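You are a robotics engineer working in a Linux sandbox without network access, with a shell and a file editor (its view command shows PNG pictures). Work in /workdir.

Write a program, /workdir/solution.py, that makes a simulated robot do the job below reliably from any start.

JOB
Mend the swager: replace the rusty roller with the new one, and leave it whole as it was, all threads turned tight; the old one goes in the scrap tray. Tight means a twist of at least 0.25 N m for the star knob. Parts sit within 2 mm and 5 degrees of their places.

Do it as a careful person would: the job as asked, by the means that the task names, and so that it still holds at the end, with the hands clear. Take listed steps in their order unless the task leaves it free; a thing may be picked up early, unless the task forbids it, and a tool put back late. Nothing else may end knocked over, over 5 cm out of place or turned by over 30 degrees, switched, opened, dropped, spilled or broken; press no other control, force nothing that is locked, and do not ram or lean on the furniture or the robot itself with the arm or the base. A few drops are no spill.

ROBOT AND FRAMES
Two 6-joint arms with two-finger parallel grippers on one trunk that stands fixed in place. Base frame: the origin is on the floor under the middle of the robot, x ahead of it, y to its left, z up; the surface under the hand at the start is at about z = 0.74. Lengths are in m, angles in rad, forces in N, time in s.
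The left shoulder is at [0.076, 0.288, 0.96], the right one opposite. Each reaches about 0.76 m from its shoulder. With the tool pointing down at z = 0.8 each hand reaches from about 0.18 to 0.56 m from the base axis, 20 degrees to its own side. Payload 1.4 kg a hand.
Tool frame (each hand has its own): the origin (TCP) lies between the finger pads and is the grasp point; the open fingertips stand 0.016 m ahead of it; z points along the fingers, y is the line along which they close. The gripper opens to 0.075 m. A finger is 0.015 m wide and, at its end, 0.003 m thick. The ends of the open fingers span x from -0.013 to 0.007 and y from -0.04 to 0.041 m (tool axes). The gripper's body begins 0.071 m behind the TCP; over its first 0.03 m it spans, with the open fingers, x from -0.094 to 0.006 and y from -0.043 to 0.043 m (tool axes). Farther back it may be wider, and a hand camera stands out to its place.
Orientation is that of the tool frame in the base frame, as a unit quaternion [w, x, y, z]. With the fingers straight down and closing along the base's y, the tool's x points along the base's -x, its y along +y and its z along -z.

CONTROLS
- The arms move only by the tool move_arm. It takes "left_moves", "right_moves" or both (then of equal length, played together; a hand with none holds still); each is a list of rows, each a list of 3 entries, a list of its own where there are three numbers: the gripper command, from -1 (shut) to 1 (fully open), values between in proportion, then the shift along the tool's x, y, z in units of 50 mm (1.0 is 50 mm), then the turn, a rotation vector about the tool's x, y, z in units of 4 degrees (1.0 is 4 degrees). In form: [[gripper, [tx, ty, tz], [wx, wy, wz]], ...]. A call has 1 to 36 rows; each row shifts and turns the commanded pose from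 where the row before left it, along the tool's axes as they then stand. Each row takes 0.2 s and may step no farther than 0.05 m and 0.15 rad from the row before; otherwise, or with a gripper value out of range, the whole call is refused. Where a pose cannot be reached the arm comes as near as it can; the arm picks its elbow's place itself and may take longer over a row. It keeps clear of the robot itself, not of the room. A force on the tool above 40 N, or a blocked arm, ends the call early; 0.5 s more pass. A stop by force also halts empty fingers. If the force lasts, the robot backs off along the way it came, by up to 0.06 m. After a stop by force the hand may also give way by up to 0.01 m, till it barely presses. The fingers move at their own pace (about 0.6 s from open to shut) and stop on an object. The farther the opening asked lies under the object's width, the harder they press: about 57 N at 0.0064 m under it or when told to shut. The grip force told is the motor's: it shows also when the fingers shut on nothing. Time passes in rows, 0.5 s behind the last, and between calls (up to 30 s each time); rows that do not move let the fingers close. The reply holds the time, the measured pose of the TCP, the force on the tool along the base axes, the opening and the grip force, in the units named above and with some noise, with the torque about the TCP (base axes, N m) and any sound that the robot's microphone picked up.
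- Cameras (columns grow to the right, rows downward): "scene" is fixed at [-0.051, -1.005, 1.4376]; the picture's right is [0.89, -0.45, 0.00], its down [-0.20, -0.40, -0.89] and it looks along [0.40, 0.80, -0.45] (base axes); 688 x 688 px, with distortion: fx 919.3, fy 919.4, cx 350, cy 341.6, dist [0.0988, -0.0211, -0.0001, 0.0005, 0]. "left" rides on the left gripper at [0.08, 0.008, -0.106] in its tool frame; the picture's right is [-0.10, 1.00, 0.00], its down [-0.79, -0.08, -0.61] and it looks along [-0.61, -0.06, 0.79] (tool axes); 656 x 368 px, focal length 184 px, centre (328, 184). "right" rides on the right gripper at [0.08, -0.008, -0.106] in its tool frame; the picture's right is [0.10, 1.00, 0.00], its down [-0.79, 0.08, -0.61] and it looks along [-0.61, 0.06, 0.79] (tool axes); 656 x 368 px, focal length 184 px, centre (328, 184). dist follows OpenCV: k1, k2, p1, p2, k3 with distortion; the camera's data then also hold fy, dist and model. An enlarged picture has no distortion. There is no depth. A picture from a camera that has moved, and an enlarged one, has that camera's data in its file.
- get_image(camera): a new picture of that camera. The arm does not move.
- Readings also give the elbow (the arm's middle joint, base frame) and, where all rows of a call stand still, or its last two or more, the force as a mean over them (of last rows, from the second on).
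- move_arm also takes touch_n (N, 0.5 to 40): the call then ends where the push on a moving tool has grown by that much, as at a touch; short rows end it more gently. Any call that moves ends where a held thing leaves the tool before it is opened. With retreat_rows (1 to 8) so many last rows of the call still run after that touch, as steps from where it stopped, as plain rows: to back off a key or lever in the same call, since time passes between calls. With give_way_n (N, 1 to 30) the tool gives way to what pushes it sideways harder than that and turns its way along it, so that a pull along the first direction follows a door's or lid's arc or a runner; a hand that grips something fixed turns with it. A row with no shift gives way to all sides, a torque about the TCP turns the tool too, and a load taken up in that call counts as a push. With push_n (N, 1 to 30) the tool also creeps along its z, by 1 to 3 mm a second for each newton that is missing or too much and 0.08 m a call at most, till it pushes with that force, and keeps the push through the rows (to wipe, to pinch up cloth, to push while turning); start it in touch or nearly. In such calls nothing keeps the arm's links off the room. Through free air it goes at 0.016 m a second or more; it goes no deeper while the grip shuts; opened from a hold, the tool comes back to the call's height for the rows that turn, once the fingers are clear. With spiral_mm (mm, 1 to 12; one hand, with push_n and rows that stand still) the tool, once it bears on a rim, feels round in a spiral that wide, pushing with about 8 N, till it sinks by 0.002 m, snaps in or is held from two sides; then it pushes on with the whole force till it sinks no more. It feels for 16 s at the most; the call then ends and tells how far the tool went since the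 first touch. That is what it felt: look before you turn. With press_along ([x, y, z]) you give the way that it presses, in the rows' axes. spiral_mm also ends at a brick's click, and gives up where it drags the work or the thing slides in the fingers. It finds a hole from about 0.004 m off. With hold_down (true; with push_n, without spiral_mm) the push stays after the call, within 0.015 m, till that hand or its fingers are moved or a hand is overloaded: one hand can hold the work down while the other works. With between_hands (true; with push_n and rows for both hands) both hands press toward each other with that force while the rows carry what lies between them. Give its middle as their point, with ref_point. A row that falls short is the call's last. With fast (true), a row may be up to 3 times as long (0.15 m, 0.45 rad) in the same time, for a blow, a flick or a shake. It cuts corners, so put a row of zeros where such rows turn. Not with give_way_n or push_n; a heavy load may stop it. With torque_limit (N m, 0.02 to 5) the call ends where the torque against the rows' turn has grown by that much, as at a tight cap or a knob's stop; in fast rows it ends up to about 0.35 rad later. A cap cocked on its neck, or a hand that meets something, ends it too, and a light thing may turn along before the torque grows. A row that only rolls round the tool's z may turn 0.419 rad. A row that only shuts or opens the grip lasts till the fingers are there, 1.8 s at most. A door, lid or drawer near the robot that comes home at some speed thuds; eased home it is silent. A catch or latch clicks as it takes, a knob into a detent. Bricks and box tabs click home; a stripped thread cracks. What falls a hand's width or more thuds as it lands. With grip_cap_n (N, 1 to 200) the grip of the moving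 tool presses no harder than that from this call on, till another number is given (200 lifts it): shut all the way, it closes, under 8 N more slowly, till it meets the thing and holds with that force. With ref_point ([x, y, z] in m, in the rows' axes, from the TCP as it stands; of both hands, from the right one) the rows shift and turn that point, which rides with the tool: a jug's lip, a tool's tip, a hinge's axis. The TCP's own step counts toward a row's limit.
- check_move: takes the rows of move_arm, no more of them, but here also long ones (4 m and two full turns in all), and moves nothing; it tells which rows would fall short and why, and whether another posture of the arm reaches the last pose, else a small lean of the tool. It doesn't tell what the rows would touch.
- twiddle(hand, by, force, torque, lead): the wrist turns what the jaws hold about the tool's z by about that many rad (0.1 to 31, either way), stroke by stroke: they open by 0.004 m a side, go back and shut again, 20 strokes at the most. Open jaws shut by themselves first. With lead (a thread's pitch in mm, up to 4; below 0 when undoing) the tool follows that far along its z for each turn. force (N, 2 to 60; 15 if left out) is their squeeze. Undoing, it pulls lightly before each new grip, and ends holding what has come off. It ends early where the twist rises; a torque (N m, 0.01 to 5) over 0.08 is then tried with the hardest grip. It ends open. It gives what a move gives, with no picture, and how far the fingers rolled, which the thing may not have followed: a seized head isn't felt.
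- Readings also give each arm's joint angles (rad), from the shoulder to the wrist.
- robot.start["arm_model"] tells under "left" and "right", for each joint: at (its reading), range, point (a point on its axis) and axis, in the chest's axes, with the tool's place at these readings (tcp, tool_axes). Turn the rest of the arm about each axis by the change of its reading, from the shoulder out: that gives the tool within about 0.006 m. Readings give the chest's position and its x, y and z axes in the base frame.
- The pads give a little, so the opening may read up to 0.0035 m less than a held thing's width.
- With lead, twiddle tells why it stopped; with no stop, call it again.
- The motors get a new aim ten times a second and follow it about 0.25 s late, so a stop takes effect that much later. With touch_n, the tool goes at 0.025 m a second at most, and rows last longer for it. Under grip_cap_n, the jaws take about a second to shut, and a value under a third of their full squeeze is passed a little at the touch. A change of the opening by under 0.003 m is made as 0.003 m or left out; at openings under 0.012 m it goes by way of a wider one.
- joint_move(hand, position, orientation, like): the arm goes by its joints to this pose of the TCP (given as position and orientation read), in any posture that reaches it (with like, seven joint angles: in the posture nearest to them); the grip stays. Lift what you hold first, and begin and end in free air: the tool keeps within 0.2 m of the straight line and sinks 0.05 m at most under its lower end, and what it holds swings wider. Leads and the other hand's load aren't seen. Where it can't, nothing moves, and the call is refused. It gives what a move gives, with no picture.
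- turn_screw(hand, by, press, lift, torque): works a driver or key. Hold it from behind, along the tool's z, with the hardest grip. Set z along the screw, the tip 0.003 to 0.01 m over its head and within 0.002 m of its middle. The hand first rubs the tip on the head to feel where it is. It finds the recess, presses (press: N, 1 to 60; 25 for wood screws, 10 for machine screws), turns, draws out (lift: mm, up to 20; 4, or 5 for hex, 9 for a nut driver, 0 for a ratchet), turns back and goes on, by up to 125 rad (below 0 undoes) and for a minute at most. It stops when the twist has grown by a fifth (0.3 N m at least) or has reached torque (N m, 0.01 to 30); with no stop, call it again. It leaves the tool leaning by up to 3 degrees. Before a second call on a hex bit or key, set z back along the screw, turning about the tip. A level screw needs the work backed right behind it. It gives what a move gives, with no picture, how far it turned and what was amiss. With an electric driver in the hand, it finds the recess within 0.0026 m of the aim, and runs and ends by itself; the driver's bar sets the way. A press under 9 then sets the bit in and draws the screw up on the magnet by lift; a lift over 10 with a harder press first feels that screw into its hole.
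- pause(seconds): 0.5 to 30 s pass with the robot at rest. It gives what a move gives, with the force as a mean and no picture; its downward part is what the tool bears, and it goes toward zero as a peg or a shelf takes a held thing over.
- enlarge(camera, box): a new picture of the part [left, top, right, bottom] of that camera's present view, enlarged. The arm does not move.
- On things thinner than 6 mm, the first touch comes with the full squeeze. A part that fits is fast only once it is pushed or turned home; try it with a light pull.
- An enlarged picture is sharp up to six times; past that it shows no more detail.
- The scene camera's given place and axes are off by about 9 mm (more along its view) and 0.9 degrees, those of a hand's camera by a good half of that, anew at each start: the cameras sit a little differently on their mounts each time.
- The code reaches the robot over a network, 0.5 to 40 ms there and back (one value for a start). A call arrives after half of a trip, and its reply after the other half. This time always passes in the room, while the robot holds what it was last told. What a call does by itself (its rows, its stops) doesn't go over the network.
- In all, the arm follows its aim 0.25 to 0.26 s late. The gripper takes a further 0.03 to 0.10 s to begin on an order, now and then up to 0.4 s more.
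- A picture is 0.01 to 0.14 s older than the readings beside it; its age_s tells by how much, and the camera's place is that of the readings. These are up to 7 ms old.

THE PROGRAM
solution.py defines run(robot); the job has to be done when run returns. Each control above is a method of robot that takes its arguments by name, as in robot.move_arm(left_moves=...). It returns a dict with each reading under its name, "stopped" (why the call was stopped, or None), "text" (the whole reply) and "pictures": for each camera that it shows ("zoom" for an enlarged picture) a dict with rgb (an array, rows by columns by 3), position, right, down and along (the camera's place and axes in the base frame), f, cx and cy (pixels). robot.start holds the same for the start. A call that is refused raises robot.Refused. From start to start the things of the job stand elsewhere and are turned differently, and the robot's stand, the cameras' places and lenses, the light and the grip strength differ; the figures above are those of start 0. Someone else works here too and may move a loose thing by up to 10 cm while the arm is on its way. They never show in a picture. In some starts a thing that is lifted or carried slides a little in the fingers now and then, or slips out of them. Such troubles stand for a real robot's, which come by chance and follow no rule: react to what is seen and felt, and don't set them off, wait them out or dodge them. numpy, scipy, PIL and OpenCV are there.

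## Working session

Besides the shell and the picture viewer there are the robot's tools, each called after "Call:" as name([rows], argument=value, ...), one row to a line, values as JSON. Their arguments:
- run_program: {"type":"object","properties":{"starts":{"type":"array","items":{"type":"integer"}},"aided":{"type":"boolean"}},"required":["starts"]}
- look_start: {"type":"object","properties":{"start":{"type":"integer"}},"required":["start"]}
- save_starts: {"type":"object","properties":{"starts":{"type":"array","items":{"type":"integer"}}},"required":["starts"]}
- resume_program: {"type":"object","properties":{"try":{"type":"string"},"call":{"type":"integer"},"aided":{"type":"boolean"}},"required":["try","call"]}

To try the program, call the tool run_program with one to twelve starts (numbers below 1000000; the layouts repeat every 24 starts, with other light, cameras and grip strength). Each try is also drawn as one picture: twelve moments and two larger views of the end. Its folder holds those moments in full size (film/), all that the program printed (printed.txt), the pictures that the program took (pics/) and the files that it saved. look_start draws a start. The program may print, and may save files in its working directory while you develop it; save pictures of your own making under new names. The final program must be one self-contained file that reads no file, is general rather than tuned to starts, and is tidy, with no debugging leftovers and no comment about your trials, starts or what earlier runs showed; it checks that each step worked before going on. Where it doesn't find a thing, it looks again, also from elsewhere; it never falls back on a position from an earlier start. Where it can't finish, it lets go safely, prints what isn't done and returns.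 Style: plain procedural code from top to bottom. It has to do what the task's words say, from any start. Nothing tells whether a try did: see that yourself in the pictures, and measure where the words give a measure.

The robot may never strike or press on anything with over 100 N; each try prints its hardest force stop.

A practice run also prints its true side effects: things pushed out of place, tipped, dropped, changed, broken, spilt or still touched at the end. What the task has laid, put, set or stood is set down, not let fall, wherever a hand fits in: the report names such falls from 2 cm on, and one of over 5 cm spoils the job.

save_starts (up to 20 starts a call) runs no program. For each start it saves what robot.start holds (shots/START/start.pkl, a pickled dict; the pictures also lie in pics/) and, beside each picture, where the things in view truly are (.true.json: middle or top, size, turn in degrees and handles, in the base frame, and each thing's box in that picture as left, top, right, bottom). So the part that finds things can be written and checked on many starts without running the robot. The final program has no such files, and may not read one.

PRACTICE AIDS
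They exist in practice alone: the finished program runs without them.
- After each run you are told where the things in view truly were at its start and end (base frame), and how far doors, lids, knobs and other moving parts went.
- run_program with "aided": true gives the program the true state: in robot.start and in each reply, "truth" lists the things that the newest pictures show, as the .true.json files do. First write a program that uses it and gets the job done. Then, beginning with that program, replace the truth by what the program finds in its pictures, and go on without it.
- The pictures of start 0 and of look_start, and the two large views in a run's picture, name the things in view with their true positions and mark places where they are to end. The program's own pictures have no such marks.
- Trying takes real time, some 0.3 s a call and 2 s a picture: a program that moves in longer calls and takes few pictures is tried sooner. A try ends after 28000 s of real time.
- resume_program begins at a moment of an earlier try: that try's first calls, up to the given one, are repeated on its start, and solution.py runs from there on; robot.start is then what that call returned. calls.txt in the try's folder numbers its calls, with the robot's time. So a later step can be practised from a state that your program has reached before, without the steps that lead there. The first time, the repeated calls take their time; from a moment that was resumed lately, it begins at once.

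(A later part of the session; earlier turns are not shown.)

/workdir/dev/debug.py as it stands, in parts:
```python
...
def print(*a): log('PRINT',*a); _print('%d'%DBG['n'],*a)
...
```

```bash
cd /workdir && md5sum solution.py && ls runs/032_start103 && tail -32 runs/032_start103/calls.txt | cut -c1-330
```

```text
8db7319da508d6474b2db922d180a787  solution.py
calls.txt
film
film.png
pics
printed.txt
solution.py
520 773.6 s move_arm
521 774.6 s move_arm
522 775.5 s move_arm
523 779.5 s move_arm
524 780.4 s move_arm
525 790.0 s move_arm
526 790.9 s move_arm
527 791.8 s move_arm
528 795.8 s move_arm
529 797.2 s move_arm
530 806.2 s move_arm
531 807.1 s move_arm
532 808.0 s move_arm
533 812.0 s move_arm
534 813.4 s move_arm
535 817.8 s move_arm
536 819.1 s move_arm
537 820.4 s move_arm
538 821.8 s move_arm
539 823.1 s move_arm
540 824.4 s move_arm
541 825.7 s move_arm
542 827.1 s move_arm
543 828.0 s move_arm
544 828.9 s move_arm
545 830.5 s move_arm
546 830.5 s enlarge
547 830.6 s enlarge
548 834.8 s move_arm
549 834.8 s get_image
550 834.9 s enlarge
551 835.6 s enlarge
```

View /workdir/runs/032_start103/film.png

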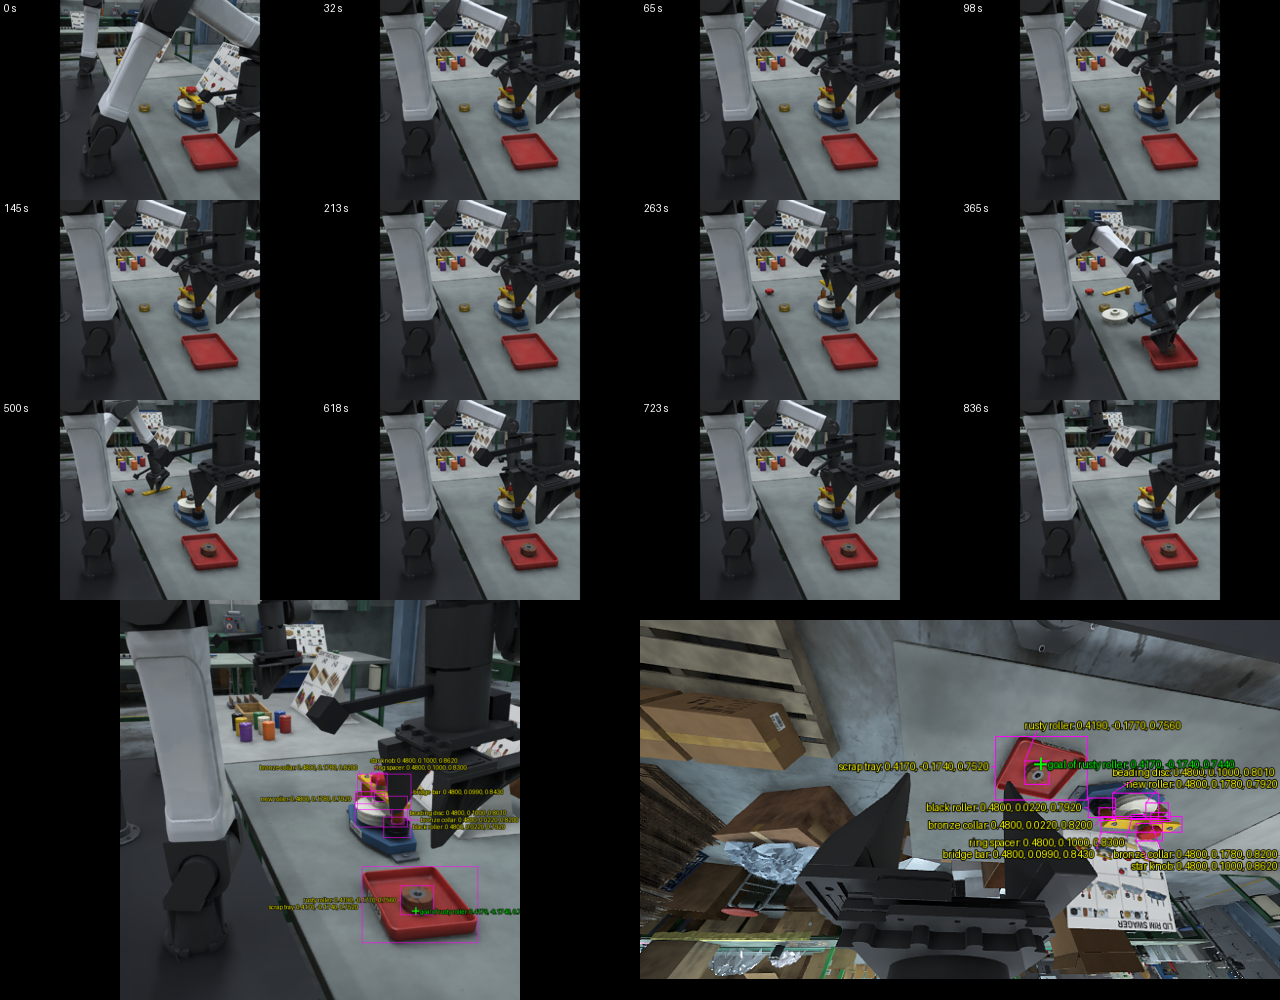

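```bash
cd /workdir && tail -22 runs/032_start104/calls.txt && cmp solution.py dev/final_a.py && cat > solution.py <<'EOF'
import numpy as np
from scipy.spatial.transform import Rotation as R

def knob(reply):
    t = reply.get("truth")
    return [str(e)[:220] for e in (t if isinstance(t, list) else [t]) if "knob" in str(e)][:1]

def run(robot):
    s = robot.start
    side = min(("left", "right"), key=lambda k: s[k + "_width"])
    print(side, "width", s[side + "_width"], "torque at the program's last step", s[side + "_ft_torque"])
    def show(tag, r):
        w, *v = r[side + "_orientation"]
        m = R.from_quat([*v, w]).as_matrix()
        print(tag, "Tz", r[side + "_ft_torque"][2], "hand yaw %.1f" % np.degrees(np.arctan2(m[1, 1], m[0, 1])),
              knob(robot.get_image(camera=side)))
        return m
    m = show("end", s)
    for step in [0.03] * 6 + [-0.03] * 9:
        row = [-1, [0, 0, 0], (m.T @ [0, 0, step] / np.radians(4)).tolist()]
        m = show("%+.2f" % step, robot.move_arm(**{side + "_moves": [row, [-1, [0, 0, 0], [0, 0, 0]]]}))
EOF
cp solution.py dev/probe_knob.py
```

```text
586 887.4 s move_arm
587 888.3 s move_arm
588 889.3 s move_arm
589 893.2 s move_arm
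590 894.7 s move_arm
591 899.9 s move_arm
592 901.3 s move_arm
593 902.6 s move_arm
594 904.0 s move_arm
595 905.3 s move_arm
596 906.6 s move_arm
597 908.0 s move_arm
598 909.3 s move_arm
599 910.2 s move_arm
600 911.1 s move_arm
601 912.7 s move_arm
602 912.7 s enlarge
603 912.8 s enlarge
604 916.5 s move_arm
605 916.5 s get_image
606 916.5 s enlarge
607 917.2 s enlarge
```

Call:
resume_program(try="032_start103", call=542, aided=true)

```text
start 103: the program ran to its end; ended at 841 s after 31 calls; force stops 0; side effects: swager knob is still touched; picture: runs/033_start103/film.png
truly, at the start (base frame, m): new roller middle [0.307, 0.227, 0.752], turned -42.0 degrees; black roller middle [0.48, 0.022, 0.792], turned -90.0 degrees; beading disc middle [0.48, 0.1, 0.801], turned -90.0 degrees; ring spacer middle [0.48, 0.1, 0.83], turned -90.0 degrees; bronze collar middle [0.48, 0.178, 0.82], turned -90.0 degrees; bronze collar middle [0.48, 0.022, 0.82], turned -90.0 degrees; bridge bar middle [0.48, 0.1, 0.843], turned -90.0 degrees; star knob middle [0.48, 0.1, 0.862], turned -90.0 degrees; rusty roller middle [0.48, 0.178, 0.792], turned -90.0 degrees; scrap tray top [0.417, -0.174, 0.744], turned -98.0 degrees; scrap tray middle [0.417, -0.174, 0.752], turned -98.0 degrees
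truly, at the end (base frame, m): new roller middle [0.48, 0.178, 0.792], turned 14.0 degrees; black roller middle [0.48, 0.022, 0.792], turned -90.0 degrees; beading disc middle [0.48, 0.1, 0.801], turned -90.0 degrees; ring spacer middle [0.48, 0.1, 0.83], turned -91.0 degrees; bronze collar middle [0.48, 0.178, 0.82], turned -83.0 degrees; bronze collar middle [0.48, 0.022, 0.82], turned -90.0 degrees; bridge bar middle [0.48, 0.099, 0.843], turned -90.0 degrees; star knob middle [0.48, 0.1, 0.862], turned -115.0 degrees; rusty roller middle [0.419, -0.177, 0.756], turned -128.0 degrees; scrap tray top [0.417, -0.174, 0.744], turned -98.0 degrees; leaflet middle [0.746, 0.219, 0.873], turned -96.0 degrees; scrap tray middle [0.417, -0.174, 0.752], turned -98.0 degrees
0.1, 0.862], 'size': [0.042, 0.048, 0.028], 'yaw': -112.0, 'tilt': 0, 'foot_top_z': [0.848, 0.876]}"]
+0.03 Tz 0.18 hand yaw 67.9 ["{'name': 'star knob', 'centre': [0.48, 0.1, 0.862], 'size': [0.042, 0.048, 0.028], 'yaw': -112.0, 'tilt': 0, 'foot_top_z': [0.848, 0.876]}"]
+0.03 Tz -0.02 hand yaw 68.0 ["{'name': 'star knob', 'centre': [0.48, 0.1, 0.862], 'size': [0.042, 0.048, 0.028], 'yaw': -112.0, 'tilt': 0, 'foot_top_z': [0.848, 0.876]}"]
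+0.03 Tz -0.13 hand yaw 68.2 ["{'name': 'star knob', 'centre': [0.48, 0.1, 0.862], 'size': [0.042, 0.048, 0.028], 'yaw': -112.0, 'tilt': 0, 'foot_top_z': [0.848, 0.876]}"]
+0.03 Tz -0.43 hand yaw 68.4 ["{'name': 'star knob', 'centre': [0.48, 0.1, 0.862], 'size': [0.042, 0.048, 0.028], 'yaw': -111.0, 'tilt': 0, 'foot_top_z': [0.848, 0.876]}"]
+0.03 Tz -0.52 hand yaw 69.8 ["{'name': 'star knob', 'centre': [0.48, 0.1, 0.862], 'size': [0.042, 0.048, 0.028], 'yaw': -110.0, 'tilt': 0, 'foot_top_z': [0.848, 0.876]}"]
-0.03 Tz -0.23 hand yaw 69.8 ["{'name': 'star knob', 'centre': [0.48, 0.1, 0.862], 'size': [0.042, 0.048, 0.028], 'yaw': -110.0, 'tilt': 0, 'foot_top_z': [0.848, 0.876]}"]
-0.03 Tz -0.01 hand yaw 69.7 ["{'name': 'star knob', 'centre': [0.48, 0.1, 0.862], 'size': [0.042, 0.048, 0.028], 'yaw': -110.0, 'tilt': 0, 'foot_top_z': [0.848, 0.876]}"]
-0.03 Tz 0.16 hand yaw 69.5 ["{'name': 'star knob', 'centre': [0.48, 0.1, 0.862], 'size': [0.042, 0.048, 0.028], 'yaw': -110.0, 'tilt': 0, 'foot_top_z': [0.848, 0.876]}"]
-0.03 Tz 0.25 hand yaw 69.5 ["{'name': 'star knob', 'centre': [0.48, 0.1, 0.862], 'size': [0.042, 0.048, 0.028], 'yaw': -110.0, 'tilt': 0, 'foot_top_z': [0.848, 0.876]}"]
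-0.03 Tz 0.52 hand yaw 69.1 ["{'name': 'star knob', 'centre': [0.48, 0.1, 0.862], 'size': [0.042, 0.048, 0.028], 'yaw': -110.0, 'tilt': 0, 'foot_top_z': [0.848, 0.876]}"]
-0.03 Tz 0.6 hand yaw 67.9 ["{'name': 'star knob', 'centre': [0.48, 0.1, 0.862], 'size': [0.042, 0.048, 0.028], 'yaw': -111.0, 'tilt': 0, 'foot_top_z': [0.848, 0.876]}"]
-0.03 Tz 0.7 hand yaw 66.6 ["{'name': 'star knob', 'centre': [0.48, 0.1, 0.862], 'size': [0.042, 0.048, 0.028], 'yaw': -113.0, 'tilt': 0, 'foot_top_z': [0.848, 0.876]}"]
-0.03 Tz 0.79 hand yaw 65.1 ["{'name': 'star knob', 'centre': [0.48, 0.1, 0.862], 'size': [0.042, 0.048, 0.028], 'yaw': -114.0, 'tilt': 0, 'foot_top_z': [0.848, 0.876]}"]
-0.03 Tz 0.84 hand yaw 64.0 ["{'name': 'star knob', 'centre': [0.48, 0.1, 0.862], 'size': [0.042, 0.048, 0.028], 'yaw': -115.0, 'tilt': 0, 'foot_top_z': [0.848, 0.876]}"]
```

```bash
cd /workdir && head -3 runs/033_start103/printed.txt | cut -c1-140
```

```text
left width 0.0409 torque at the program's last step [0.14, 0.04, 0.59]
end Tz 0.59 hand yaw 67.9 ["{'name': 'star knob', 'centre': [0.48, 0.1, 0.862], 'size': [0.042, 0.048, 0.028], 'yaw': -112.0, 'tilt': 0, 'fo
+0.03 Tz 0.38 hand yaw 67.9 ["{'name': 'star knob', 'centre': [0.48, 0.1, 0.862], 'size': [0.042, 0.048, 0.028], 'yaw': -112.0, 'tilt': 0, '
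```

Call:
resume_program(try="032_start104", call=598, aided=true)

```text
start 104: the program ran to its end; ended at 924 s after 31 calls; force stops 0; side effects: swager knob is still touched; picture: runs/034_start104/film.png
truly, at the start (base frame, m): new roller middle [0.541, -0.062, 0.752], turned 46.0 degrees; black roller middle [0.43, -0.178, 0.792], turned -90.0 degrees; beading disc middle [0.43, -0.1, 0.801], turned -90.0 degrees; ring spacer middle [0.43, -0.1, 0.83], turned -90.0 degrees; bronze collar middle [0.43, -0.022, 0.82], turned -90.0 degrees; bronze collar middle [0.43, -0.178, 0.82], turned -90.0 degrees; bridge bar middle [0.43, -0.1, 0.843], turned -90.0 degrees; star knob middle [0.43, -0.1, 0.862], turned -90.0 degrees; rusty roller middle [0.43, -0.022, 0.792], turned -90.0 degrees; scrap tray top [0.419, -0.374, 0.744], turned -124.0 degrees; scrap tray middle [0.419, -0.374, 0.752], turned -124.0 degrees
truly, at the end (base frame, m): new roller middle [0.43, -0.022, 0.792], turned 141.0 degrees; black roller middle [0.43, -0.178, 0.792], turned -90.0 degrees; beading disc middle [0.43, -0.1, 0.801], turned -90.0 degrees; ring spacer middle [0.43, -0.1, 0.83], turned -120.0 degrees; bronze collar middle [0.43, -0.022, 0.82], turned -90.0 degrees; bronze collar middle [0.43, -0.178, 0.82], turned -90.0 degrees; bridge bar middle [0.43, -0.101, 0.843], turned -90.0 degrees; star knob middle [0.43, -0.1, 0.862], turned -159.0 degrees; rusty roller middle [0.423, -0.376, 0.756], turned -143.0 degrees; scrap tray top [0.419, -0.374, 0.744], turned -124.0 degrees; leaflet middle [0.724, -0.077, 0.873], turned -82.0 degrees; scrap tray middle [0.419, -0.374, 0.752], turned -124.0 degrees; purple tea tin middle [0.29, 0.75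, 0.773], turned -90.0 degrees; orange tea tin middle [0.375, 0.75, 0.773], turned -90.0 degrees
ize': [0.042, 0.048, 0.028], 'yaw': -156.0, 'tilt': 0, 'foot_top_z': [0.848, 0.876]}"]
+0.03 Tz 0.05 hand yaw 80.7 ["{'name': 'star knob', 'centre': [0.43, -0.1, 0.862], 'size': [0.042, 0.048, 0.028], 'yaw': -156.0, 'tilt': 0, 'foot_top_z': [0.848, 0.876]}"]
+0.03 Tz -0.07 hand yaw 80.8 ["{'name': 'star knob', 'centre': [0.43, -0.1, 0.862], 'size': [0.042, 0.048, 0.028], 'yaw': -156.0, 'tilt': 0, 'foot_top_z': [0.848, 0.876]}"]
+0.03 Tz -0.24 hand yaw 80.9 ["{'name': 'star knob', 'centre': [0.43, -0.1, 0.862], 'size': [0.042, 0.048, 0.028], 'yaw': -156.0, 'tilt': 0, 'foot_top_z': [0.848, 0.876]}"]
+0.03 Tz -0.58 hand yaw 81.4 ["{'name': 'star knob', 'centre': [0.43, -0.1, 0.862], 'size': [0.042, 0.048, 0.028], 'yaw': -155.0, 'tilt': 0, 'foot_top_z': [0.848, 0.876]}"]
+0.03 Tz -0.47 hand yaw 82.6 ["{'name': 'star knob', 'centre': [0.43, -0.1, 0.862], 'size': [0.042, 0.048, 0.028], 'yaw': -154.0, 'tilt': 0, 'foot_top_z': [0.848, 0.876]}"]
-0.03 Tz -0.24 hand yaw 82.7 ["{'name': 'star knob', 'centre': [0.43, -0.1, 0.862], 'size': [0.042, 0.048, 0.028], 'yaw': -154.0, 'tilt': 0, 'foot_top_z': [0.848, 0.876]}"]
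-0.03 Tz -0.09 hand yaw 82.6 ["{'name': 'star knob', 'centre': [0.43, -0.1, 0.862], 'size': [0.042, 0.048, 0.028], 'yaw': -154.0, 'tilt': 0, 'foot_top_z': [0.848, 0.876]}"]
-0.03 Tz 0.03 hand yaw 82.5 ["{'name': 'star knob', 'centre': [0.43, -0.1, 0.862], 'size': [0.042, 0.048, 0.028], 'yaw': -154.0, 'tilt': 0, 'foot_top_z': [0.848, 0.876]}"]
-0.03 Tz 0.32 hand yaw 82.4 ["{'name': 'star knob', 'centre': [0.43, -0.1, 0.862], 'size': [0.042, 0.048, 0.028], 'yaw': -154.0, 'tilt': 0, 'foot_top_z': [0.848, 0.876]}"]
-0.03 Tz 0.47 hand yaw 81.8 ["{'name': 'star knob', 'centre': [0.43, -0.1, 0.862], 'size': [0.042, 0.048, 0.028], 'yaw': -154.0, 'tilt': 0, 'foot_top_z': [0.848, 0.876]}"]
-0.03 Tz 0.62 hand yaw 80.6 ["{'name': 'star knob', 'centre': [0.43, -0.1, 0.862], 'size': [0.042, 0.048, 0.028], 'yaw': -155.0, 'tilt': 0, 'foot_top_z': [0.848, 0.876]}"]
-0.03 Tz 0.66 hand yaw 79.6 ["{'name': 'star knob', 'centre': [0.43, -0.1, 0.862], 'size': [0.042, 0.048, 0.028], 'yaw': -156.0, 'tilt': 0, 'foot_top_z': [0.848, 0.876]}"]
-0.03 Tz 0.7 hand yaw 78.0 ["{'name': 'star knob', 'centre': [0.43, -0.1, 0.862], 'size': [0.042, 0.048, 0.028], 'yaw': -158.0, 'tilt': 0, 'foot_top_z': [0.848, 0.876]}"]
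-0.03 Tz 0.81 hand yaw 76.9 ["{'name': 'star knob', 'centre': [0.43, -0.1, 0.862], 'size': [0.042, 0.048, 0.028], 'yaw': -159.0, 'tilt': 0, 'foot_top_z': [0.848, 0.876]}"]
```

View /workdir/runs/032_start104/film.png

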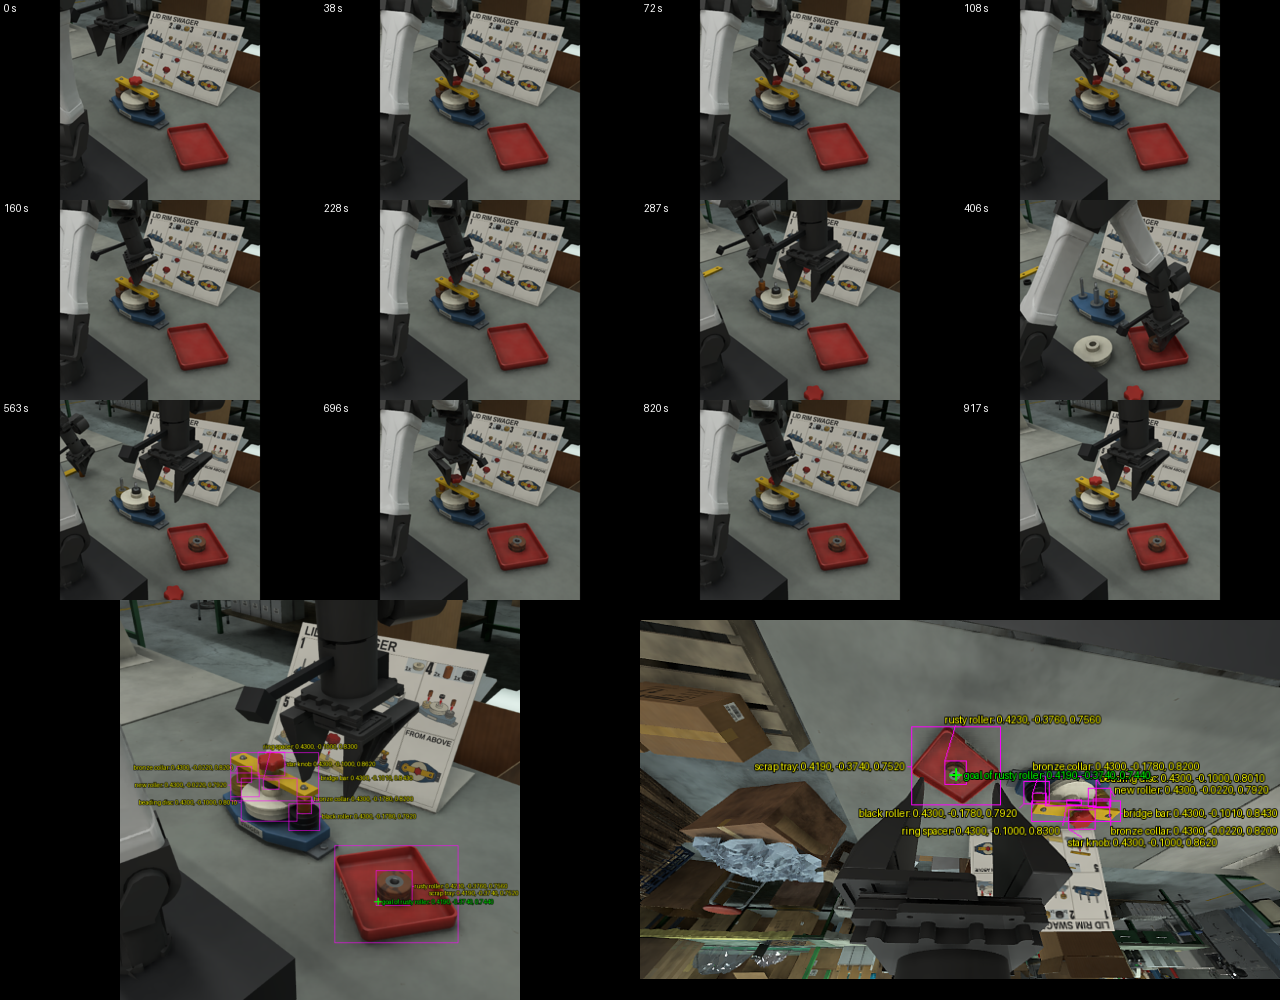

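```bash
cd /workdir && cp dev/final_a.py solution.py && md5sum solution.py runs/032_start100/solution.py && head -1 runs/034_start104/printed.txt | cut -c1-120 && python - <<'EOF'
import glob,os,cv2,numpy as np
tiles=[]
for s in range(100,112):
    d='runs/032_start%d'%s
    calls=[l.split() for l in open(d+'/calls.txt') if l[0].isdigit()]
    g=max(i for i,c in enumerate(calls) if c[-1]=='get_image')
    en=[int(c[0]) for c in calls[:g] if c[-1]=='enlarge'][-2]
    f=glob.glob(d+'/pics/%03d_*.png'%en)+glob.glob(d+'/pics/%03d_*.jpg'%en)
    if not f:
        print(s,en,sorted(os.listdir(d+'/pics'))[-8:]); continue
    im=cv2.resize(cv2.imread(f[0]),(520,292))
    cv2.putText(im,str(s),(6,24),0,0.8,(0,255,255),2); tiles.append(im)
if len(tiles)==12: cv2.imwrite('/tmp/ends.png',np.vstack([np.hstack(tiles[i:i+3]) for i in range(0,12,3)]))
EOF
grep -c slipped runs/032_start*/printed.txt; grep -h -i -E "fell|fall|force" runs/032_start*/printed.txt | head
```

```text
8db7319da508d6474b2db922d180a787  solution.py
8db7319da508d6474b2db922d180a787  runs/032_start100/solution.py
right width 0.0409 torque at the program's last step [0.56, 0.06, 0.61]
100 598 ['654_zoom.json', '654_zoom.png', '656_right.json', '656_right.png', '657_zoom.json', '657_zoom.png', '658_zoom.json', '658_zoom.png']
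101 559 ['615_zoom.json', '615_zoom.png', '617_right.json', '617_right.png', '618_zoom.json', '618_zoom.png', '619_zoom.json', '619_zoom.png']
102 561 ['617_zoom.json', '617_zoom.png', '619_right.json', '619_right.png', '620_zoom.json', '620_zoom.png', '621_zoom.json', '621_zoom.png']
103 546 ['602_zoom.json', '602_zoom.png', '604_right.json', '604_right.png', '605_zoom.json', '605_zoom.png', '606_zoom.json', '606_zoom.png']
104 602 ['658_zoom.json', '658_zoom.png', '660_right.json', '660_right.png', '661_zoom.json', '661_zoom.png', '662_zoom.json', '662_zoom.png']
105 532 ['587_zoom.json', '587_zoom.png', '589_right.json', '589_right.png', '590_zoom.json', '590_zoom.png', '591_zoom.json', '591_zoom.png']
106 552 ['607_zoom.json', '607_zoom.png', '609_right.json', '609_right.png', '610_zoom.json', '610_zoom.png', '611_zoom.json', '611_zoom.png']
107 539 ['594_zoom.json', '594_zoom.png', '596_right.json', '596_right.png', '597_zoom.json', '597_zoom.png', '598_zoom.json', '598_zoom.png']
108 618 ['674_zoom.json', '674_zoom.png', '676_right.json', '676_right.png', '677_zoom.json', '677_zoom.png', '678_zoom.json', '678_zoom.png']
109 571 ['627_zoom.json', '627_zoom.png', '629_right.json', '629_right.png', '630_zoom.json', '630_zoom.png', '631_zoom.json', '631_zoom.png']
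110 562 ['616_zoom.json', '616_zoom.png', '619_right.json', '619_right.png', '620_zoom.json', '620_zoom.png', '621_zoom.json', '621_zoom.png']
111 559 ['614_zoom.json', '614_zoom.png', '617_right.json', '617_right.png', '618_zoom.json', '618_zoom.png', '619_zoom.json', '619_zoom.png']
runs/032_start100/printed.txt:2
runs/032_start101/printed.txt:0
runs/032_start102/printed.txt:2
runs/032_start103/printed.txt:0
runs/032_start104/printed.txt:4
runs/032_start105/printed.txt:0
runs/032_start106/printed.txt:0
runs/032_start107/printed.txt:0
runs/032_start108/printed.txt:3
runs/032_start109/printed.txt:0
runs/032_start110/printed.txt:0
runs/032_start111/printed.txt:2
```

View /tmp/ends.png

```text
The path /tmp/ends.png does not exist. Please provide a valid path.
```

```bash
cd /workdir && python - <<'EOF'
import glob,cv2,numpy as np
tiles=[]
for s in range(100,112):
    f=sorted(glob.glob('runs/032_start%d/pics/*.png'%s))
    g=max(i for i,p in enumerate(f) if not p.endswith('zoom.png'))
    z=[p for p in f[:g] if p.endswith('zoom.png')]
    im=cv2.resize(cv2.imread(z[-2]),(520,292))
    cv2.putText(im,str(s),(6,24),0,0.8,(0,255,255),2); tiles.append(im)
cv2.imwrite('/tmp/ends.png',np.vstack([np.hstack(tiles[i:i+3]) for i in range(0,12,3)]))
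EOF
ls -la /tmp/ends.png
```

```text
-rw-r--r-- 1 agent agent 2413794 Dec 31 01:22 /tmp/ends.png
```

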